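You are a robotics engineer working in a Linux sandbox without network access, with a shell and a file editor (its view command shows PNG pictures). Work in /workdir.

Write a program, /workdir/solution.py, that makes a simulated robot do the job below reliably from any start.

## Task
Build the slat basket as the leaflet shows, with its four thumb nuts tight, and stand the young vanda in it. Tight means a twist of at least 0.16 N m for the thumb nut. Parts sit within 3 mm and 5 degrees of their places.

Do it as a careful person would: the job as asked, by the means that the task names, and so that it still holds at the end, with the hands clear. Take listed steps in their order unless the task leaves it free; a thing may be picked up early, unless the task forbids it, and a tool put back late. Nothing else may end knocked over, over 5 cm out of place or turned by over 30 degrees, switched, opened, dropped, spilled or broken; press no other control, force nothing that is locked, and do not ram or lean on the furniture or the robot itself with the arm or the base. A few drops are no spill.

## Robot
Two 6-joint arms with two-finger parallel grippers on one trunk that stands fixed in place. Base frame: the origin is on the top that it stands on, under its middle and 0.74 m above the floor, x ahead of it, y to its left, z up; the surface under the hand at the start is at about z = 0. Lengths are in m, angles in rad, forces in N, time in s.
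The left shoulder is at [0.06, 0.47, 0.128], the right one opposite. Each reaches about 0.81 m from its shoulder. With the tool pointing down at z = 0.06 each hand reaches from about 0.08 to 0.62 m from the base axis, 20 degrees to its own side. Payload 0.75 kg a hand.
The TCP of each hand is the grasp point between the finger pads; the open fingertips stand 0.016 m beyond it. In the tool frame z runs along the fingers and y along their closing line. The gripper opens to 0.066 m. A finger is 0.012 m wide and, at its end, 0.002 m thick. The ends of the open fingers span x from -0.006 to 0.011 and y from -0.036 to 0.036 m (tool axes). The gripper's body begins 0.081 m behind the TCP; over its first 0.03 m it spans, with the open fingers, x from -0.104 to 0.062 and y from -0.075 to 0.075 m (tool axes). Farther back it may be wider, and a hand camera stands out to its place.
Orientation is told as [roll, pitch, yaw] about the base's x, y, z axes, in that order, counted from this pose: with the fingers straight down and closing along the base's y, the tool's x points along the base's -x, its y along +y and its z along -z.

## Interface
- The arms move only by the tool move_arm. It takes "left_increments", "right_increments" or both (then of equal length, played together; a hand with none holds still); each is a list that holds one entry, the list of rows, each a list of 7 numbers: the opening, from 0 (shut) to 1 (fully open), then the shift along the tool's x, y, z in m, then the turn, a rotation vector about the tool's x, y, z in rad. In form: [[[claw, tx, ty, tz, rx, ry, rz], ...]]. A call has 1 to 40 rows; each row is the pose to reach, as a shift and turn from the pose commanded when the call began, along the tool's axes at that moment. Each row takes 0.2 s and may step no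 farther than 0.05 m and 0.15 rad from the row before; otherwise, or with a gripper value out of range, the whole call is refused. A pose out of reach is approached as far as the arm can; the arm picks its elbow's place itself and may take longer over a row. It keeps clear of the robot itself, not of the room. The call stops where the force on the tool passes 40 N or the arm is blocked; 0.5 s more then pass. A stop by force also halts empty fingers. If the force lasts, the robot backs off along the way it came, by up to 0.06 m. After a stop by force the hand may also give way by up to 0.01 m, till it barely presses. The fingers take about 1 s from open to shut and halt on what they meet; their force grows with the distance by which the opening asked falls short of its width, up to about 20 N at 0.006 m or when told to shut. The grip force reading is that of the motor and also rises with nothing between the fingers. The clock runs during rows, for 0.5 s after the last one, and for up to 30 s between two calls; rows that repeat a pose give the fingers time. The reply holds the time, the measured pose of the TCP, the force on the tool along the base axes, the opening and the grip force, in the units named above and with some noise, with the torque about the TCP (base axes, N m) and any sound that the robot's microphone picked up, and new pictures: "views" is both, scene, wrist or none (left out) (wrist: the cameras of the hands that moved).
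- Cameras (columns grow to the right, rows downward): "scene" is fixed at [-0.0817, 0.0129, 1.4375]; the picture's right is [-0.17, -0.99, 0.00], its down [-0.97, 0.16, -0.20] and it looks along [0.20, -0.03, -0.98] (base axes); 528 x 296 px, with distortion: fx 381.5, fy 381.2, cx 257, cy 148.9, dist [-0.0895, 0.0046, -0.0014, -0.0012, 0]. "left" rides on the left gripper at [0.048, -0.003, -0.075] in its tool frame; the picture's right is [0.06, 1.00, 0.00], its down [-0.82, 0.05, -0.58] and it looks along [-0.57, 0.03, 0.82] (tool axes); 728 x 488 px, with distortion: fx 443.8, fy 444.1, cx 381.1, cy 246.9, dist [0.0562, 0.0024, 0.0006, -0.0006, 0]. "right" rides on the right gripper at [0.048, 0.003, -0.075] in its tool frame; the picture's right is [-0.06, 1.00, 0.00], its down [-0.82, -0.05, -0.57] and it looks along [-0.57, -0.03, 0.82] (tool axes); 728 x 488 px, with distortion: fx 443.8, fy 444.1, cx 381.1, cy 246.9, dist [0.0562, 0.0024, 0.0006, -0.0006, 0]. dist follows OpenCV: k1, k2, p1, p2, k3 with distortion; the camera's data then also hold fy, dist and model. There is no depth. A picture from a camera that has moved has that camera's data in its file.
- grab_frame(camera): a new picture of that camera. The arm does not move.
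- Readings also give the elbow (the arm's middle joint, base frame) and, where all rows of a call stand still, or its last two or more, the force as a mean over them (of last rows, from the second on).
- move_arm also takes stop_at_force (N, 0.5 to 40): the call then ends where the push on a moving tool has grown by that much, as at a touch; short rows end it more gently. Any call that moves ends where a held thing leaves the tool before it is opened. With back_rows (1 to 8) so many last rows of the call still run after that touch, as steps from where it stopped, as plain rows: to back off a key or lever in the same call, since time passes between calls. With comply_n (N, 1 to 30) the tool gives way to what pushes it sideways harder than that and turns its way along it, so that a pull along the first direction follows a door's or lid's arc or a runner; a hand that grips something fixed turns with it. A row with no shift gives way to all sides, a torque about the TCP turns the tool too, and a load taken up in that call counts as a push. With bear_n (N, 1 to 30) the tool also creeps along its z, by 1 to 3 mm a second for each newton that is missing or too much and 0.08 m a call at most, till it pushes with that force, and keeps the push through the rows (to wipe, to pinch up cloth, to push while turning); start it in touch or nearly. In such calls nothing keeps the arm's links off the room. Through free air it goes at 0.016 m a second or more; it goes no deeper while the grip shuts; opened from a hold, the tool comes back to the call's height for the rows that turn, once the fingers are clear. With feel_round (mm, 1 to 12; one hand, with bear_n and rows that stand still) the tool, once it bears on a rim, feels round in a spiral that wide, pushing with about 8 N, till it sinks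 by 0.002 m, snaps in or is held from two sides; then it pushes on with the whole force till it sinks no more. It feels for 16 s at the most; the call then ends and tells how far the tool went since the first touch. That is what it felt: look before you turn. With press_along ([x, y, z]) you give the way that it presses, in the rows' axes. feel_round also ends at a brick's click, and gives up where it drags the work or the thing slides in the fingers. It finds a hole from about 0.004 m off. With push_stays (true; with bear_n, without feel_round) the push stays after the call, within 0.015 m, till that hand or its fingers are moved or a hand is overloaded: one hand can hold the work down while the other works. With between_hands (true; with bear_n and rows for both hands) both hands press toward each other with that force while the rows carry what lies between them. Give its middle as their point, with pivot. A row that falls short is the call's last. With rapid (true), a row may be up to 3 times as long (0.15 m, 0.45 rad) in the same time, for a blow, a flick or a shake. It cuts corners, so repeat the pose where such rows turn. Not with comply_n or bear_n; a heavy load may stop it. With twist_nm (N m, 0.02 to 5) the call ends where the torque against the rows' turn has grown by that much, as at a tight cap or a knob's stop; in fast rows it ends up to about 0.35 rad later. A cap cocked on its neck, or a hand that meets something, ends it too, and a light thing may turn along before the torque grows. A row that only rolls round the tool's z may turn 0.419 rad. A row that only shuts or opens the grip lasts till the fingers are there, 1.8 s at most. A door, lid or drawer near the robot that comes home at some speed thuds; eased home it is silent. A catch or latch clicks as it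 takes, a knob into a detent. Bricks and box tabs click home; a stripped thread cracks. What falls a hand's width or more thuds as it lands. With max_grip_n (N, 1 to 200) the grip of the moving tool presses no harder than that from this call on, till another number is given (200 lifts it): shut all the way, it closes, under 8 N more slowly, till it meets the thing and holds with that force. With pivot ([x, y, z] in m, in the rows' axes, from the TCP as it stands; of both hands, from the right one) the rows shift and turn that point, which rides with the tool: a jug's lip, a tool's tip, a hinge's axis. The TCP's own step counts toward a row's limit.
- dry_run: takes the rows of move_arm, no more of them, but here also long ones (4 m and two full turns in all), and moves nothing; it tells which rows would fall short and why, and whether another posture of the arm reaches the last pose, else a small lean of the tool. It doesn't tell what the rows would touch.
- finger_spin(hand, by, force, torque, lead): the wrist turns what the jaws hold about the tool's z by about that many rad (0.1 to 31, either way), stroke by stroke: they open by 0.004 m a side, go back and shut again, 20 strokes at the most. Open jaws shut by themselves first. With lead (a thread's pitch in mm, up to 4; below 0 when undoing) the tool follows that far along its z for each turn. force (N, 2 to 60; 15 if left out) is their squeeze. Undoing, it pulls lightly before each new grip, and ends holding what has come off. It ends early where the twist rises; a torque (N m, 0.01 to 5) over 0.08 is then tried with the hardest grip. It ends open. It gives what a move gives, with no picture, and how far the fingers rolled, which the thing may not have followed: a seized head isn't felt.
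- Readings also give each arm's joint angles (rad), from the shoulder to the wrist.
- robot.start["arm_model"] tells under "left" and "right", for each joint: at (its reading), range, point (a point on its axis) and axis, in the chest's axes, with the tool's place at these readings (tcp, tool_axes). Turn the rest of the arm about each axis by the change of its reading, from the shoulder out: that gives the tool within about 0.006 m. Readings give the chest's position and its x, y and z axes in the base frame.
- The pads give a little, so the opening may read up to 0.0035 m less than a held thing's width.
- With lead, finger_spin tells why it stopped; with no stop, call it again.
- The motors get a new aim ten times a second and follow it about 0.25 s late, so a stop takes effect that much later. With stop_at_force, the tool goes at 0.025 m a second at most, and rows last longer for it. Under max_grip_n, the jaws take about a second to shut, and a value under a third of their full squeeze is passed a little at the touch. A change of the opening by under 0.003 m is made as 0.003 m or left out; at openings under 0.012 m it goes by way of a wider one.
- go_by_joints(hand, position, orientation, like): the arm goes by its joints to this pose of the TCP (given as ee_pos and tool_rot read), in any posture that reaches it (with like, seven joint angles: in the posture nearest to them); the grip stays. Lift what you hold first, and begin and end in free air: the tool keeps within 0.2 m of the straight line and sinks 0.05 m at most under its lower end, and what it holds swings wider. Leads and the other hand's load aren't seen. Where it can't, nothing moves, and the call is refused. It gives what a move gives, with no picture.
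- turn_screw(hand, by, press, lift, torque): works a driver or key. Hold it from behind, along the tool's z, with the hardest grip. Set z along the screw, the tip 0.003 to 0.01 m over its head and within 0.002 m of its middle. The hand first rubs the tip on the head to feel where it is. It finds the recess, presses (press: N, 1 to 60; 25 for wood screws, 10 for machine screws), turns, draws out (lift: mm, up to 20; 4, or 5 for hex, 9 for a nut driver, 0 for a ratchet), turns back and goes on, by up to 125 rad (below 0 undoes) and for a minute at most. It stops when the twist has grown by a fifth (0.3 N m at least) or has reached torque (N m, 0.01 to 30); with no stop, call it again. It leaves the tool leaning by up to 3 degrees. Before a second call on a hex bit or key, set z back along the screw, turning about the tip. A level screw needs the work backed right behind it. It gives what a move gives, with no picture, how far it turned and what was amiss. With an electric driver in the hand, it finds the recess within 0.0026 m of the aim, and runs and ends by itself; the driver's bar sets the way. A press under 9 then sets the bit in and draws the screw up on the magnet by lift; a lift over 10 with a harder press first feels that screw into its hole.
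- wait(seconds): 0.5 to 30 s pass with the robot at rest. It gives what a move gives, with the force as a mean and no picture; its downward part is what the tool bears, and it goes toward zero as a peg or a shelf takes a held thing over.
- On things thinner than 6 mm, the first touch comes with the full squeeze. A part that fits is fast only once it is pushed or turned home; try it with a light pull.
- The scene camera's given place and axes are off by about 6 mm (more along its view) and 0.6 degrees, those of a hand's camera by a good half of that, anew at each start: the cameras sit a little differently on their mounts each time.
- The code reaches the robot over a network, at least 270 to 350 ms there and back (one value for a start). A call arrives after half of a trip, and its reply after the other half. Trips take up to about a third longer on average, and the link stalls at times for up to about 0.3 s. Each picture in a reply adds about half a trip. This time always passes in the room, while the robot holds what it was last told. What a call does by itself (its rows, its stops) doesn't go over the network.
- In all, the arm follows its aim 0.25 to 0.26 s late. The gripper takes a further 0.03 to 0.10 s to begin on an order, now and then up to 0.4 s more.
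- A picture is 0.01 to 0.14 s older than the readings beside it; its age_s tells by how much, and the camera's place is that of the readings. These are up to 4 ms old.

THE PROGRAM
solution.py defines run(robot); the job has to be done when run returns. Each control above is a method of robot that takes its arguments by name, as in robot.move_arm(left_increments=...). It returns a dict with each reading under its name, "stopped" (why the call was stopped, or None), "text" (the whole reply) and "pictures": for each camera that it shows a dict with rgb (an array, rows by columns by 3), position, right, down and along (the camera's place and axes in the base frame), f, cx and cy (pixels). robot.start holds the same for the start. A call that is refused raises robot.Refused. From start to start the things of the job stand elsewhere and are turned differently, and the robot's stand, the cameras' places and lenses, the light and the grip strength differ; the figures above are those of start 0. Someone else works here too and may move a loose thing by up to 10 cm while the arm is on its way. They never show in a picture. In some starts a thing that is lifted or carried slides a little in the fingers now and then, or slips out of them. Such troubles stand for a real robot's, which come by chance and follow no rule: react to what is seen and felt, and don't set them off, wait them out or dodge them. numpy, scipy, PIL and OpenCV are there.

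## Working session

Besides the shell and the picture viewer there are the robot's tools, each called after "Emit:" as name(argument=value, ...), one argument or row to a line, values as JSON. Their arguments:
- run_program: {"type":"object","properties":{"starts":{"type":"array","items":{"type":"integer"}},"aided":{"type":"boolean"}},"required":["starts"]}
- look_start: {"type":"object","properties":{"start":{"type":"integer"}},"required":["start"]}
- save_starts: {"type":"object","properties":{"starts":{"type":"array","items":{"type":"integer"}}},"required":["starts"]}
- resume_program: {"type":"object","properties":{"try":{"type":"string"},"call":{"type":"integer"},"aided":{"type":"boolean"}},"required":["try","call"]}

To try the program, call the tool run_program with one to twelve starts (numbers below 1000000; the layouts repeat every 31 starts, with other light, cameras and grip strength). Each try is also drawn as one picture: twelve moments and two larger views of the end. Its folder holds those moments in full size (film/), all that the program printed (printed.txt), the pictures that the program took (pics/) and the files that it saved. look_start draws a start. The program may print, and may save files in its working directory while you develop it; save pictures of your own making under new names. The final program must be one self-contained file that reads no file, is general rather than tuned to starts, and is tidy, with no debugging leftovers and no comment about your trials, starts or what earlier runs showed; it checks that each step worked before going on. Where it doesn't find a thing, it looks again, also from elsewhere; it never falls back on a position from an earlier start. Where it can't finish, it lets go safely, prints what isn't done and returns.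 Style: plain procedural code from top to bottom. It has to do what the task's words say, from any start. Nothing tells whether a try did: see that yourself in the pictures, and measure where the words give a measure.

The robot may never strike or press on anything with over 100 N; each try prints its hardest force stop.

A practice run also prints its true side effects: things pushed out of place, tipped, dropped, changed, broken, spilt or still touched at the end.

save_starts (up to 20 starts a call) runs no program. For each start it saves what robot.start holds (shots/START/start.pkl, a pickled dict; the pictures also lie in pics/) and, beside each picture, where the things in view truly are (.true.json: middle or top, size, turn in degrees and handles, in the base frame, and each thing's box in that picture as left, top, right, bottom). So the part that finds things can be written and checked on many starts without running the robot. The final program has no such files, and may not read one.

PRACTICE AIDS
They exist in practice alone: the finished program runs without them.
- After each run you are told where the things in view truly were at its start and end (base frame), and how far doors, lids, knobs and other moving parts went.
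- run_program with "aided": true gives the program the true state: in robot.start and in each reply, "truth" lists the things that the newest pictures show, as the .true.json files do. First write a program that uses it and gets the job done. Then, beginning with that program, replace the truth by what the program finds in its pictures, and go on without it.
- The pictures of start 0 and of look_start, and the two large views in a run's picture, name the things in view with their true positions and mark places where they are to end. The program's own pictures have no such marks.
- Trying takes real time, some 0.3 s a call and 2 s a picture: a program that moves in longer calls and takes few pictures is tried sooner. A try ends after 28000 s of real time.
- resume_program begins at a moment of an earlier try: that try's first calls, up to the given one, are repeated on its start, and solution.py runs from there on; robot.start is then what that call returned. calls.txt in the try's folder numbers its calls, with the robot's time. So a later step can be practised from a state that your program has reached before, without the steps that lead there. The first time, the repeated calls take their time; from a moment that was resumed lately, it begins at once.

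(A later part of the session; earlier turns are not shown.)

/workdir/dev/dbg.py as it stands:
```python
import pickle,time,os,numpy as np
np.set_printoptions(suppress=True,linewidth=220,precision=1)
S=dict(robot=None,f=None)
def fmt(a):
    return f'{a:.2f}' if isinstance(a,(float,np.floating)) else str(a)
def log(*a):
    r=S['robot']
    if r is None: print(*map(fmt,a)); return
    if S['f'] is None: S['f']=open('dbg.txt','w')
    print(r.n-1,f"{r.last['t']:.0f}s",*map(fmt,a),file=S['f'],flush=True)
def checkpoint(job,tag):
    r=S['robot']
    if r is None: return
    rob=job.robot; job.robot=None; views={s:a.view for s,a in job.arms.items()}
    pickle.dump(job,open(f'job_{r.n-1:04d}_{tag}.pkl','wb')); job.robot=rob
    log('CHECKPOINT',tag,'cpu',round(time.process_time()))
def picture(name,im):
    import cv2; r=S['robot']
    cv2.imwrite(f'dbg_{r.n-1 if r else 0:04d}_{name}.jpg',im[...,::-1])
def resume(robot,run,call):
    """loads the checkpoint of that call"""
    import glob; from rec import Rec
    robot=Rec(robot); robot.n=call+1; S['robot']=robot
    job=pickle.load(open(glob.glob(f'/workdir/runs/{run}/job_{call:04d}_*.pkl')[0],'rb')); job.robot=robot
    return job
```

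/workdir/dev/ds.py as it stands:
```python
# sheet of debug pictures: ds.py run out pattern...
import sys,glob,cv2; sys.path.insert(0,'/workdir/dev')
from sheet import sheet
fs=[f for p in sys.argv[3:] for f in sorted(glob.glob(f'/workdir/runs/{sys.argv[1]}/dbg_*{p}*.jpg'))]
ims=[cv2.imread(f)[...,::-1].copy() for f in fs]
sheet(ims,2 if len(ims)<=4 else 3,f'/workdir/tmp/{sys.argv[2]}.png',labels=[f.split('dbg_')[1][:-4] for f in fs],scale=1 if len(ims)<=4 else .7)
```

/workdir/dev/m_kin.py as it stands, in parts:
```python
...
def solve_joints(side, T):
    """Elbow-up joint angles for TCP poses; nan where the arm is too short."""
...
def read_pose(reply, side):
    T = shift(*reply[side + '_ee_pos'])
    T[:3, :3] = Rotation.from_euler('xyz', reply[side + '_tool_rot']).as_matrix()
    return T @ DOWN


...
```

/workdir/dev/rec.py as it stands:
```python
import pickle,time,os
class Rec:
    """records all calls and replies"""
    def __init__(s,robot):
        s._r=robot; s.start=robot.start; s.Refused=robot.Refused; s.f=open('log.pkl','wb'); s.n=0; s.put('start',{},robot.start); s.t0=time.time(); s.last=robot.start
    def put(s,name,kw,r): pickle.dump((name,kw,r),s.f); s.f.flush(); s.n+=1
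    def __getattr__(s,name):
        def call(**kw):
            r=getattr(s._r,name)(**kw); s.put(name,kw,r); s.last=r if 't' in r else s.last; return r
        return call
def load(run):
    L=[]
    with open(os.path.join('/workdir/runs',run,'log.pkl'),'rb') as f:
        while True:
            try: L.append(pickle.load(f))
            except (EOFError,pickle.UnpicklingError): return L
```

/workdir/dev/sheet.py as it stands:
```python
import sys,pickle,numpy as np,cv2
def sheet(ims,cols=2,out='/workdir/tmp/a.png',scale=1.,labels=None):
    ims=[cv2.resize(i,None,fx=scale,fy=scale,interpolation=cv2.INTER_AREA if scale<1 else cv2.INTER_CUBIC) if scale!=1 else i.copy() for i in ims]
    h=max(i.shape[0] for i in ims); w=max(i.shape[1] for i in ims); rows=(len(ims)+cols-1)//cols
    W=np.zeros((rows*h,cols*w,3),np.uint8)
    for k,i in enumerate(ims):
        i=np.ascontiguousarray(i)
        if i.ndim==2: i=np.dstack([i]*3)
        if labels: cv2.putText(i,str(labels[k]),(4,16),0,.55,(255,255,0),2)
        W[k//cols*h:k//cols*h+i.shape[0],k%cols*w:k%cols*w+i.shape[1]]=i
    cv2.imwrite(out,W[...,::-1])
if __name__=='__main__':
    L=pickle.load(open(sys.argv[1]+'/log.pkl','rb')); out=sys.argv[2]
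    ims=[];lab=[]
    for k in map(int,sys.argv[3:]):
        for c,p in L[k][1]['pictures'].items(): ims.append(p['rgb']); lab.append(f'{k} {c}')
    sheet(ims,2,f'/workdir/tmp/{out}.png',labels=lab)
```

View /workdir/tmp/a.png

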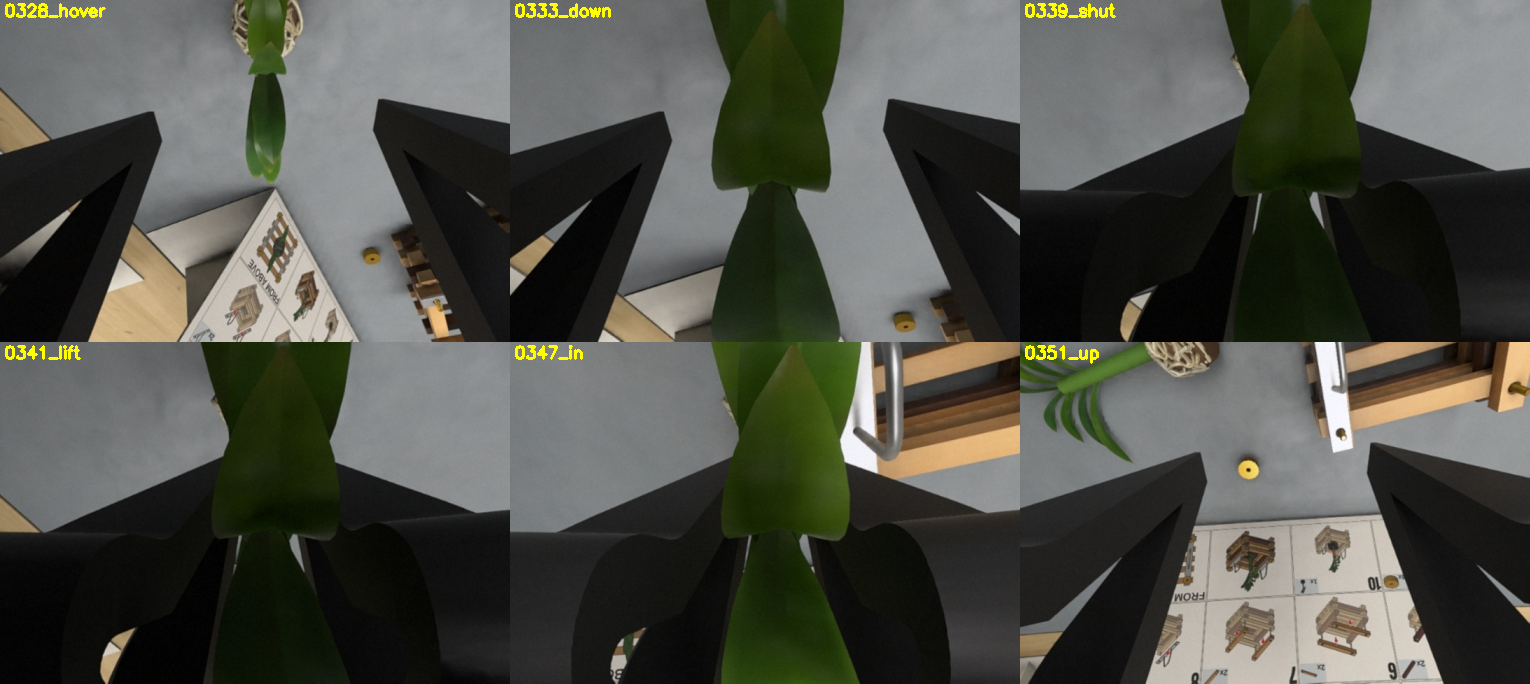

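```bash
cd /workdir; python3 dev/ds.py 011_start7 a 299_held 300_held 313_held 335_held 344_held 359_held; sed -n '/CHECKPOINT p12/,$p' runs/011_start7/dbg.txt | grep -B4 -e engage | grep -v change | cut -c1-140
```

```text
310 759s   sink 31.60 got 25.20 lead [ -2.4   0.8 -10.4   1.1   0.2  -2.5] [-6.6 -6.3  3.4]
311 761s   sink 6.64 got 1.31 lead [-3.1  6.7 -5.8  0.9 -1.4 -1.8] [-4.2 -4.2 10. ]
312 762s   sink 6.74 got 0.18 lead [-3.4 15.  -6.2  1.6  1.8 -0.7] [-6.5 -7.8 11.7]
313 763s held 139 0.76 [ -4.5   0.8   1.5  21.3 -12.4  -6.5] [0.1 7. ]
313 763s engage -0.82 [5.3 3.2 5.3 3.1] [-6.2 -6.  12.6]
--
321 776s   aim [ 0.1 -0.2  0.1 -0.6] [-0.3 -1. ]
322 778s   sink 19.43 got 22.36 lead [ 2.  -9.6 -5.3 -2.  -0.5 -2.3] [-4.  -3.9 -0.5]
323 779s held 132 0.73 [ 1.3  0.4 -1.4  8.1 15.5 -2.7] [0.1 7.6]
323 779s engage -11.83 [ 0.3 -0.1  0.3 -0.3] [-2.9 -5.2 -0.6]
--
341 826s   sink 42.57 got 20.21 lead [  3.2   5.8 -31.2   2.7  14.8   3.1] [-1.7  2.4  0.1]
342 828s   sink 17.93 got 7.93 lead [  2.6  -1.2 -27.2   2.5  13.2   6.3] [-3.3  7.2 -2. ]
343 830s   sink 11.31 got 6.51 lead [  2.9  -5.7 -18.7   1.9   3.7   5.8] [-4.6  8.7 -2.9]
344 831s held 137 0.69 [  0.5  -0.6  -1.2 -28.9  58.8  17.9] [0.2 6.6]
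344 831s engage 0.94 [-0.4  2.2 -0.1 -0. ] [-4.3  8.5 -1.9]
--
356 851s   sink 50.19 got 27.62 lead [ -1.9  -3.6 -21.8   2.9   8.   -0.7] [-5.9 13.7 -4.4]
357 853s   sink 18.45 got 1.88 lead [ -1.5   0.2 -30.1   0.9  10.1  -0.3] [-7.7 16.8 -5.8]
358 855s   sink 14.14 got 8.48 lead [ -1.5  -7.8 -14.1   1.8   1.    1. ] [-6.9 14.1 -4.5]
359 856s held 127 0.69 [-0.   0.6 -0.3 49.8 14.   6.9] [0.1 5.3]
359 856s engage 2.55 [-0.7  0.6 -0.7  0.3] [-6.  13.1 -4. ]
```

View /workdir/tmp/a.png

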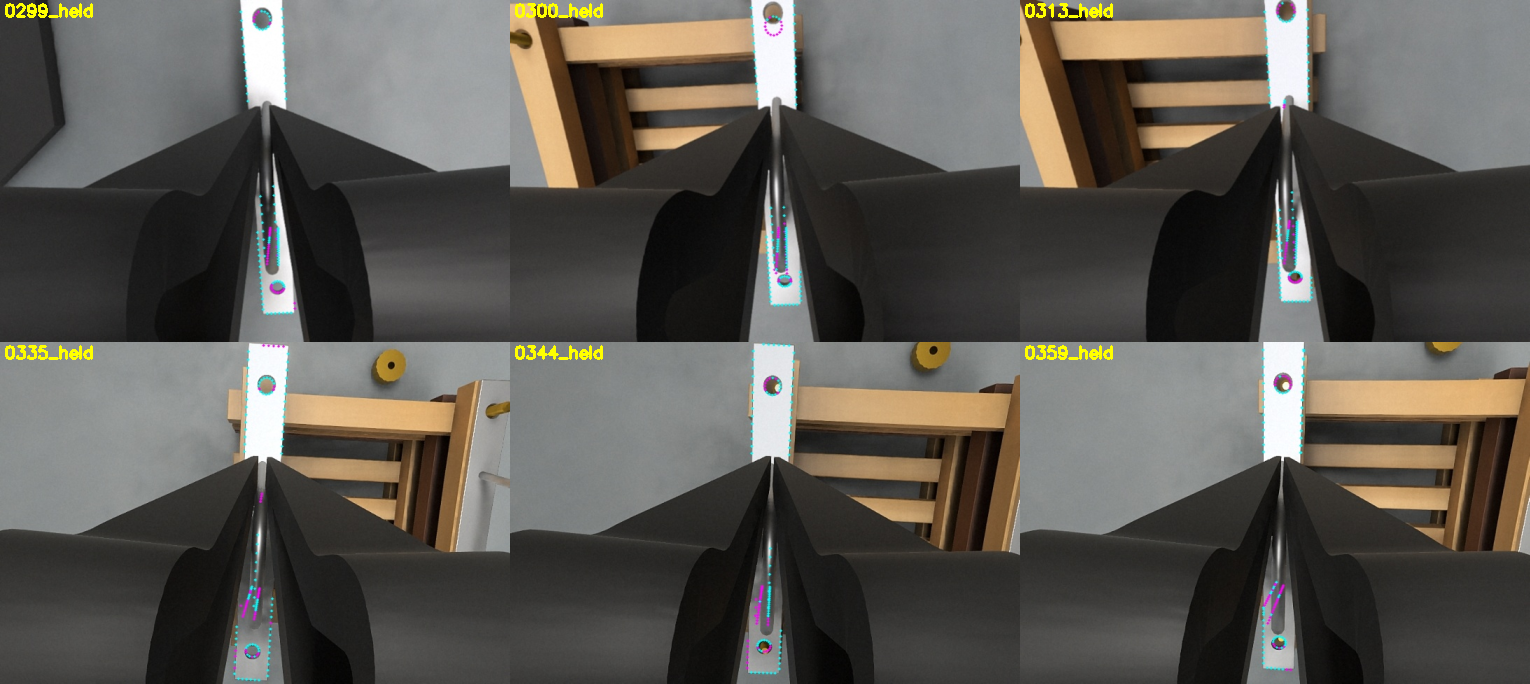

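```bash
cd /workdir; python3 - <<'E'
import sys,glob,pickle; sys.path.insert(0,'dev')
from rec import load
from m_job import *
np.set_printoptions(precision=3)
L=load('011_start7')
for i in range(334,345):
    n,k,r=L[i]; print(i,r['left_ee_pos'],r['left_joint angles'],solve_joints('left',read_pose(r,'left')), np.array(k['left_increments'][0][-1][1:4])*1000)
print(L[0][2]['arm_model']['left'] if 0 else [j['range'] for j in L[0][2]['arm_model']['left']['joints']] if 'joints' in L[0][2]['arm_model']['left'] else L[0][2]['arm_model']['left'].keys())
lo=[]
for s in (0,2,3,5,7,13):
    L=load(f'011_start{s}')
    q=np.array([r[sd+'_joint angles'] for n,k,r in L if 't' in r for sd in SIDES]); print(s,q.min(0),q.max(0))
E
```

```text
334 [0.3107, 0.1372, 0.1638] [0.909, 0.197, 0.0, 1.531, 0.033, 1.398, -0.466] [-0.909  0.196  1.533 -0.034  1.396  0.465] [  17.719 -148.765  -52.054]
335 [0.3665, -0.0119, 0.1766] [1.141, 0.632, 0.0, 0.869, -0.407, 1.426, -1.984] [-1.141  0.63   0.873  0.405  1.423  1.984] [-154.032   26.344   -6.142]
336 [0.3668, -0.0057, 0.1835] [1.133, 0.632, 0.0, 0.841, -0.393, 1.475, -2.016] [-1.133  0.631  0.841  0.393  1.474  2.015] [  6.826  -4.645 -11.366]
337 [0.3679, -0.0078, 0.1962] [1.131, 0.632, 0.0, 0.801, -0.391, 1.491, -2.026] [-1.132  0.631  0.802  0.39   1.491  2.026] [  7.452   1.909 -10.61 ]
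338 [0.3694, -0.0081, 0.1993] [1.131, 0.632, 0.0, 0.792, -0.396, 1.492, -2.03] [-1.131  0.631  0.793  0.394  1.492  2.029] [ 2.555  0.837 -0.018]
339 [0.3694, -0.0079, 0.1976] [1.131, 0.632, 0.0, 0.798, -0.396, 1.489, -2.023] [-1.131  0.63   0.801  0.395  1.487  2.022] [-2.003 -1.363 -0.015]
340 [0.3691, -0.0077, 0.1972] [1.131, 0.632, 0.0, 0.798, -0.391, 1.491, -2.026] [-1.13   0.633  0.796  0.39   1.493  2.027] [-0.524 -0.254 -0.001]
341 [0.37, -0.0096, 0.1723] [1.129, 0.668, 0.0, 0.81, -0.391, 1.482, -2.03] [-1.13   0.669  0.811  0.39   1.481  2.031] [-12.083   1.859  27.922]
342 [0.3707, -0.0102, 0.1656] [1.129, 0.684, 0.0, 0.803, -0.391, 1.485, -2.028] [-1.129  0.683  0.807  0.39   1.483  2.028] [-1.571  0.332  3.735]
343 [0.3707, -0.0101, 0.1616] [1.129, 0.695, 0.0, 0.798, -0.391, 1.494, -2.03] [-1.129  0.694  0.798  0.391  1.492  2.028] [-1.57   0.332  3.732]
344 [0.3707, -0.0101, 0.1615] [1.129, 0.695, 0.0, 0.796, -0.391, 1.494, -2.03] [-1.129  0.694  0.799  0.391  1.492  2.028] [0. 0. 0.]
dict_keys(['at', 'range', 'point', 'axis', 'slides', 'tcp', 'tool_axes'])
0 [-0.241 -0.597  0.     0.548 -0.595  0.735 -2.723] [1.384 0.742 0.    2.719 0.284 2.1   2.836]
2 [-0.291 -0.627  0.     0.517 -0.325  0.705 -2.789] [1.993 0.77  0.    2.662 0.459 2.1   2.621]
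3 [ 0.007 -0.812  0.     0.661 -0.284  0.853 -2.779] [1.778 0.709 0.    2.7   0.51  2.103 2.649]
5 [-0.361 -0.463  0.     0.476 -0.372  0.78  -2.749] [1.548 0.902 0.    2.578 0.417 2.101 2.602]
7 [-0.117 -0.264  0.     0.41  -0.553  0.796 -2.693] [2.311 1.073 0.    2.456 0.489 2.108 2.653]
13 [-0.579 -0.653  0.     0.62  -0.435  0.803 -2.834] [2.658 0.979 0.    2.587 0.572 2.098 2.826]
```

```bash
cd /workdir; ls; wc -l dev/*.py; cat solution.py; cat dev/m_kin.py dev/m_edge.py dev/m_shape.py
```

```text
dev
pics
runs
shots
solution.py
start0
tmp
   25 dev/dbg.py
    6 dev/ds.py
   89 dev/edge.py
   30 dev/ex.py
   45 dev/exp.py
   26 dev/geo.py
   22 dev/kin.py
    9 dev/ls.py
  168 dev/m_edge.py
  167 dev/m_est.py
  258 dev/m_find.py
   68 dev/m_job.py
  113 dev/m_kin.py
  164 dev/m_look.py
  127 dev/m_move.py
  292 dev/m_part.py
  143 dev/m_plan.py
   51 dev/m_shape.py
   16 dev/rec.py
   17 dev/sheet.py
   15 dev/tu.py
 1851 total
import sys,traceback; sys.path.insert(0,'/workdir/dev')
import dbg,exp
def run(robot):
    try: exp.run(robot)
    except Exception:
        dbg.log(traceback.format_exc()); print('EXC',traceback.format_exc()[-200:])
import cv2
import numpy as np
from types import SimpleNamespace as Record
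from scipy.linalg import block_diag
from scipy.spatial.transform import Rotation
from dbg import log, checkpoint, picture  #D

SIDES = ('left', 'right')
SHOULDER = {'left': np.array([.06, .47, .128]), 'right': np.array([.06, -.47, .128])}
UPPER_ARM, ELBOW_LEAD, FOREARM, HAND = np.hypot(.0596, .3), np.arctan2(.0596, .3), .3, .1997
JOINT_LOW = np.array([-2.9, -1.6, .22, -2.0, .3, -2.95])
JOINT_HIGH = np.array([2.9, 1.17, 3.0, 2.0, 2.14, 2.95])
DOWN = np.diag([-1., 1., -1., 1.])
FINGERTIP, FULL_OPEN = .016, .066


# ---------------------------------------------------------------- poses

def turn(axis, angle):
    """Homogeneous rotation about x (0), y (1) or z (2); angle may be an array."""
    angle = np.asarray(angle, float)
    i, j = (axis + 1) % 3, (axis + 2) % 3
    T = np.zeros(angle.shape + (4, 4))
    T[..., axis, axis] = T[..., 3, 3] = 1
    T[..., i, i] = T[..., j, j] = np.cos(angle)
    T[..., j, i] = np.sin(angle)
    T[..., i, j] = -np.sin(angle)
    return T


def shift(x=0., y=0., z=0.):
    x, y, z = np.broadcast_arrays(x, y, z)
    T = np.zeros(x.shape + (4, 4)) + np.eye(4)
    T[..., :3, 3] = np.stack([x, y, z], -1)
    return T


def flat_pose(x, y, yaw, z=0.):
    return shift(x, y, z) @ turn(2, yaw)


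def twist_pose(v):
    T = shift(*v[:3])
    T[:3, :3] = cv2.Rodrigues(np.array(v[3:6], float))[0]
    return T


def pose_twist(T):
    return np.r_[T[:3, 3], Rotation.from_matrix(T[:3, :3]).as_rotvec()]


def inverse(T):
    return np.linalg.inv(T)


def carry(T, points):
    return np.asarray(points) @ np.swapaxes(T[..., :3, :3], -1, -2) + T[..., None, :3, 3]


def yaw_of(T):
    return np.arctan2(T[..., 1, 0], T[..., 0, 0])


def wrap(angle, period=2 * np.pi):
    return (angle + period / 2) % period - period / 2


def norm(v):
    return np.linalg.norm(v, axis=-1)


# ---------------------------------------------------------------- arm geometry

def arm_frames(side, q):
    """Frames at the shoulder, the elbow, the wrist and the TCP."""
    q = np.asarray(q)
    shoulder = shift(*SHOULDER[side]) @ turn(2, q[..., 0]) @ turn(1, q[..., 1])
    elbow = shoulder @ shift(.0596, 0, .3) @ turn(1, q[..., 2])
    wrist = elbow @ shift(z=FOREARM) @ turn(2, q[..., 3]) @ turn(1, q[..., 4])
    return shoulder, elbow, wrist, wrist @ turn(2, q[..., 5]) @ shift(z=HAND)


def forward(side, q):
    return arm_frames(side, q)[3]


def solve_joints(side, T):
    """Elbow-up joint angles for TCP poses; nan where the arm is too short."""
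    w = T[..., :3, 3] - HAND * T[..., :3, 2] - SHOULDER[side]
    reach, q1 = norm(w), np.arctan2(w[..., 1], w[..., 0])
    cosine = (reach ** 2 - UPPER_ARM ** 2 - FOREARM ** 2) / (2 * UPPER_ARM * FOREARM)
    bend = np.where(np.abs(cosine) < 1, np.arccos(np.clip(cosine, -1, 1)), np.nan)
    upper = np.arctan2(norm(w[..., :2]), w[..., 2]) - np.arctan2(FOREARM * np.sin(bend), UPPER_ARM + FOREARM * np.cos(bend))
    R = turn(1, -upper - bend) @ turn(2, -q1) @ T
    return np.stack([q1, upper - ELBOW_LEAD, bend + ELBOW_LEAD, np.arctan2(R[..., 1, 2], R[..., 0, 2]),
                     np.arctan2(norm(R[..., :2, 2]), R[..., 2, 2]), np.arctan2(R[..., 2, 1], -R[..., 2, 0])], -1)


def joint_room(q):
    """How far the joints are from the limits that the program keeps; the elbow is kept bent."""
    low = JOINT_LOW + [0, 0, ELBOW_LEAD, 0, 0, 0]
    return np.nan_to_num(np.minimum(q - low, JOINT_HIGH - q).min(-1), nan=-1.)


def read_pose(reply, side):
    T = shift(*reply[side + '_ee_pos'])
    T[:3, :3] = Rotation.from_euler('xyz', reply[side + '_tool_rot']).as_matrix()
    return T @ DOWN


def hand_pose(x, y, z, yaw, lean=0., sway=0.):
    """Fingers down, the camera looking towards yaw; lean tips the fingers that way."""
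    return flat_pose(x, y, yaw, z) @ turn(1, -np.asarray(lean)) @ turn(0, sway) @ DOWN
from m_kin import *

# ---------------------------------------------------------------- shapes for edge fitting
# A shape is rows of edge samples (point, tangent, the two face normals, a rod's signed radius)
# and the boxes (middle, half size) that hide what lies behind them.


def edge_rows(points, tangents, first=(0, 0, 0), second=(0, 0, 0), radius=0.):
    return np.hstack([np.broadcast_to(np.asarray(a, float), (len(points), 3)) for a in (points, tangents, first, second)]
                     + [np.full((len(points), 1), radius)])


def line_rows(a, b, *rest, step=.0025, **more):
    a, b = np.array(a, float), np.array(b, float)
    count = max(2, int(norm(b - a) / step))
    return edge_rows(a + (np.arange(count)[:, None] + .5) / count * (b - a), (b - a) / norm(b - a), *rest, **more)


def box_shape(middle, half):
    rows, axes = [], np.eye(3)
    for a in range(3):
        b, c = (a + 1) % 3, (a + 2) % 3
        for i, j in ((1, 1), (1, -1), (-1, 1), (-1, -1)) * (half[a] > .002):
            corner, along = middle + i * half[b] * axes[b] + j * half[c] * axes[c], (half[a] - .001) * axes[a]
            rows.append(line_rows(corner - along, corner + along, i * axes[b], j * axes[c], step=.003 if half[a] > .02 else .002))
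    return np.vstack(rows), np.array([[*middle, *half]])


def rod_shape(a, b, radius):
    return np.vstack([line_rows(a, b, radius=r) for r in (radius, -radius)]), np.zeros((0, 6))


def ring_shape(middle, radius, count, face=1, wall=0):
    angle = np.arange(count) * 2 * np.pi / count
    out = np.c_[np.cos(angle), np.sin(angle), 0 * angle]
    return edge_rows(middle + radius * out, np.cross([0, 0, 1], out), (0, 0, face), wall * out), np.zeros((0, 6))


def joined(shapes):
    return tuple(np.vstack(part) for part in zip(*shapes))


def placed(shape, T):
    """The shape moved by T, whose turn is a multiple of a right angle."""
    rows, boxes = shape
    R = T[:3, :3]
    return (np.hstack([carry(T, rows[:, :3]), (rows[:, 3:12].reshape(-1, 3) @ R.T).reshape(-1, 9), rows[:, 12:]]),
            np.hstack([carry(T, boxes[:, :3]), np.abs(boxes[:, 3:] @ R.T)]))


# ---------------------------------------------------------------- pictures

def project(view, points):
    """Pixels of points given in the camera's frame."""
    xy = points[..., :2] / np.maximum(points[..., 2:], 1e-4)
    x, y = np.moveaxis(np.clip(xy, -3, 3), -1, 0)
    k1, k2, p1, p2, k3 = view.dist
    r = x * x + y * y
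    gain = 1 + r * (k1 + r * (k2 + r * k3))
    return np.stack([x * gain + 2 * p1 * x * y + p2 * (r + 2 * x * x), y * gain + p1 * (r + 2 * y * y) + 2 * p2 * x * y], -1) * view.focal + view.centre


def pixel_rays(view, pixels):
    xy = (np.asarray(pixels, float) - view.centre) / view.focal
    ray = np.concatenate([xy, np.ones(xy.shape[:-1] + (1,))], -1)
    for _ in range(5):
        ray[..., :2] += xy - (project(view, ray) - view.centre) / view.focal
    return ray


def on_plane(camera, rays, z):
    way = rays @ camera[:3, :3].T
    return camera[:3, 3] + way * ((z - camera[2, 3]) / np.minimum(way[..., 2:], -1e-3))


def sample(image, pixels):
    grid = np.ascontiguousarray(pixels, np.float32).reshape(-1, pixels.shape[-2], 2)
    out = cv2.remap(image, grid, None, cv2.INTER_LINEAR, borderMode=cv2.BORDER_REPLICATE)
    return out.reshape(pixels.shape[:-1] + image.shape[2:])


def in_sight(view, pixels, margin=4):
    height, width = view.masked.shape
    u, v = np.moveaxis(pixels, -1, 0)
    inside = (u > margin) & (u < width - 1 - margin) & (v > margin) & (v < height - 1 - margin)
    return inside & ~view.masked[np.clip(v, 0, height - 1).astype(int), np.clip(u, 0, width - 1).astype(int)]


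def behind_boxes(boxes, eye, points):
    way = eye - points
    way = np.where(np.abs(way) < 1e-9, 1e-9, way)[:, None]
    middle, half = boxes[:, :3] - points[:, None], np.abs(boxes[:, 3:] - .0003) / np.abs(way)
    enter, leave = (middle / way - half).max(-1), (middle / way + half).min(-1)
    return ((enter < leave) & (leave > 0) & (enter < 1)).any(1)


def visible_edges(view, shape, T, screens=()):
    """Points, pixels and picture normals of the edges in view; T and the screens' poses are in the camera's frame."""
    rows, boxes = shape
    eye = inverse(T)[:3, 3]
    sight = eye - rows[:, :3]
    aside = np.cross(rows[:, 3:6], sight)
    points = rows[:, :3] + rows[:, 12:] * aside / norm(aside)[:, None]
    facing = np.maximum((rows[:, 6:9] * sight).sum(1), (rows[:, 9:12] * sight).sum(1))
    seen = carry(T, points)
    pixels = project(view, seen)
    keep = ((facing > 0) | ~rows[:, 6:12].any(1)) & (seen[:, 2] > .02) & in_sight(view, pixels) & (norm(aside) > .2 * norm(sight))
    for other, pose in [(boxes, T), *screens]:
        back = inverse(pose)
        keep[keep] = ~behind_boxes(other, back[:3, 3], carry(back, seen[keep]))
    tangent = project(view, carry(T, points[keep] + 1e-4 * rows[keep, 3:6])) - pixels[keep]
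    return points[keep], pixels[keep], tangent[:, ::-1] * [-1, 1] / (norm(tangent)[:, None] + 1e-12)


def edge_peaks(view, pixels, normals, reach):
    """Offsets along the normals and weights of the four strongest edges near each pixel."""
    line = pixels[:, None] + np.arange(-reach - 2, reach + 3)[:, None] * normals[:, None]
    profile = sum(sample(view.lab, line + k * normals[:, None, ::-1] * [-1, 1]) for k in (-1.5, 0, 1.5)) / 3
    slope = norm(profile[:, 2:] - profile[:, :-2]) / 2
    a, b, c = slope[:, :-2], slope[:, 1:-1], slope[:, 2:]
    offset = np.arange(-reach, reach + 1) + np.clip(.5 * (a - c) / (a - 2 * b + c - 1e-9), -.5, .5)
    strength = np.where((b >= a) & (b > c) & in_sight(view, line[:, 2:-2], 2), b, 0)
    best = np.argsort(-strength, 1)[:, :4]
    return np.take_along_axis(offset, best, 1), np.clip((np.take_along_axis(strength, best, 1) - .9) / 5, 0, 1)


def edge_motion(view, T, points, normals):
    """Pixels that each edge moves along its normal for a twist of the body."""
    seen = carry(T, points)
    push = normals * view.focal / seen[:, 2:]
    push = np.c_[push, -(push * seen[:, :2]).sum(1) / seen[:, 2]] @ T[:3, :3]
    return np.c_[push, np.cross(points, push)]


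def fit_edges(view, shape, start, spread, screens=(), reach=10):
    """Fits a shape's pose in the camera's frame to the picture's edges, from start with the covariance spread."""
    T, stiffness = start, np.linalg.inv(spread)
    for width in ([reach] if reach > 12 else []) + [min(reach, 8), 4, 3]:
        points, pixels, normals = visible_edges(view, shape, T, screens)
        if len(points) < 12:
            return None
        offset, strength = edge_peaks(view, pixels, normals, width)
        target = (pixels * normals).sum(1)[:, None] + offset
        for blur in np.geomspace(max(.5 * width, 1.), max(.2 * width, .8), 5) if width > 3 else (.8, .7, .7):
            miss = target - (project(view, carry(T, points)) * normals).sum(1)[:, None]
            weight = strength * np.exp(-.5 * (miss / blur) ** 2)
            weight /= weight.sum(1, keepdims=True) + .12
            J = edge_motion(view, T, points, normals) / max(blur, 1.)
            information, pull = J.T @ (J * weight.sum(1)[:, None]), J.T @ (weight * miss).sum(1) / max(blur, 1.)
            step = np.linalg.solve(information + stiffness, pull - stiffness @ pose_twist(inverse(start) @ T))
            T = T @ twist_pose(step)
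    cover = np.linalg.inv(information + np.diag([1e3] * 3 + [10] * 3))
    matched = ((np.abs(miss) < 1.1) & (strength > .08)).any(1)
    return Record(T=T, count=len(points), support=matched.mean(), matched=matched, points=points,
                  offset=cover @ (pull - information @ step), cover=cover, spread=np.linalg.inv(information + stiffness))


def plain_view(picture):
    lab = cv2.cvtColor(picture['rgb'].astype(np.float32) / 255, cv2.COLOR_RGB2Lab)
    return Record(rgb=picture['rgb'], lab=cv2.GaussianBlur(lab * np.float32([1, 1.3, 1.3]), (0, 0), .7),
                  focal=np.array([picture['f'], picture.get('fy', picture['f'])]), centre=np.array([picture['cx'], picture['cy']]),
                  dist=picture.get('dist', [0] * 5), masked=np.zeros(lab.shape[:2], bool))


def given_camera(picture):
    T = shift(*picture['position'])
    T[:3, :3] = Rotation.from_matrix(np.array([picture['right'], picture['down'], picture['along']]).T).as_matrix()
    return T
from m_edge import *

# ---------------------------------------------------------------- the kit

PITCH = .06            # half the distance between two rods
SLAT_TALL, STRAP_TALL, NUT_TALL, ROD_TOP, FLOOR_TOP = .014, .0025, .012, .111, .028
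HOOP = np.array([[-28, 0, 2.5], [-18.2, 0, 50], [-11.5, 0, 57.5], [11.5, 0, 57.5], [18.2, 0, 50], [28, 0, 2.5]]) / 1000
CORNERS = np.array([[-1, -1], [-1, 1], [1, -1], [1, 1]]) * PITCH

SLAT = (joined([box_shape((0, 0, .0073), (.075, .008, .0067))]
               + [ring_shape((x, 0, z), r, 16) for x in (-PITCH, PITCH) for z, r in ((.0127, .003), (SLAT_TALL, .0043))])[0],
        np.array([[0, 0, .0066, .075, .008, .0062]]))
STRAP = joined([box_shape((0, 0, .0015), (.075, .008, .001))] + [ring_shape((x, 0, .0024), .0032, 16) for x in (-PITCH, PITCH)]
               + [rod_shape(HOOP[k], HOOP[k + 1], .0018) for k in (0, 2, 4)])
NUT = joined([ring_shape((0, 0, NUT_TALL), .0113, 48), ring_shape((0, 0, NUT_TALL), .0025, 16)])
BASE = joined([box_shape((0, y, .0073), (.07475, .00787, .0065)) for y in (-PITCH, PITCH)]
              + [box_shape((x, 0, .021), (.00787, .07475, .0064)) for x in (-.029, 0, .029)]
              + [part for x, y in CORNERS for part in (rod_shape((x, y, .016), (x, y, .095), .00218), rod_shape((x, y, .097), (x, y, .11), .00236),
                                                       ring_shape((x, y, ROD_TOP), .00145, 8))])
SHAPES = {'pale': SLAT, 'dark': SLAT, 'strap': STRAP, 'nut': NUT, 'base': BASE}

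# ---------------------------------------------------------------- the hand as its camera sees it

MOUNT = {'left': twist_pose([.04784, -.00279, -.07441, -.4904, -.462, 1.4594]),
         'right': twist_pose([.04786, .00298, -.07361, -.4693, -.4985, 1.5744])}
FINGER_OUTLINE = {-1: np.array([[17.46, 22.26, -30], [8.65, -.03, 16.75], [-1.38, -.35, 15.81], [-18.28, 4.42, -30]]) / 1000,
                  1: np.array([[17.16, 23.29, -30], [8.41, .46, 17.13], [-1.47, 0, 15.84], [-18.48, 4.83, -30]]) / 1000}
KNUCKLE = np.array([[30.5, 3, -50], [30.5, 32, -50], [-25, 32, -50], [-25, 5, -50]]) / 1000


def on_finger(points, sign, width):
    return (points + [0, width / 2, 0]) * [1, sign, 1]


def finger_shape(width):
    rows = []
    for sign, outline in FINGER_OUTLINE.items():
        points = on_finger(outline, sign, width)
        rows += [line_rows(a + .08 * (b - a), b - .08 * (b - a), step=.001) for a, b in zip(points, points[1:])]
    return np.vstack(rows), np.zeros((0, 6))


def finger_mask(view, mount, width):
    mask = np.zeros(view.masked.shape, np.uint8)
    for sign, outline in FINGER_OUTLINE.items():
        wedge = np.vstack([outline, outline[[0, 3]] + .4 * (outline[[0, 3]] - outline[[1, 2]])])
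        for corners in (wedge, KNUCKLE):
            points = np.vstack([np.linspace(a, b, 8) for a, b in zip(corners, np.roll(corners, 1, 0))])
            pixels = project(view, carry(inverse(mount), on_finger(points, sign, width)))
            cv2.fillConvexPoly(mask, cv2.convexHull(pixels.round().astype(np.int32)), 1)
    return cv2.dilate(mask, np.ones((9, 9), np.uint8)) > 0
```

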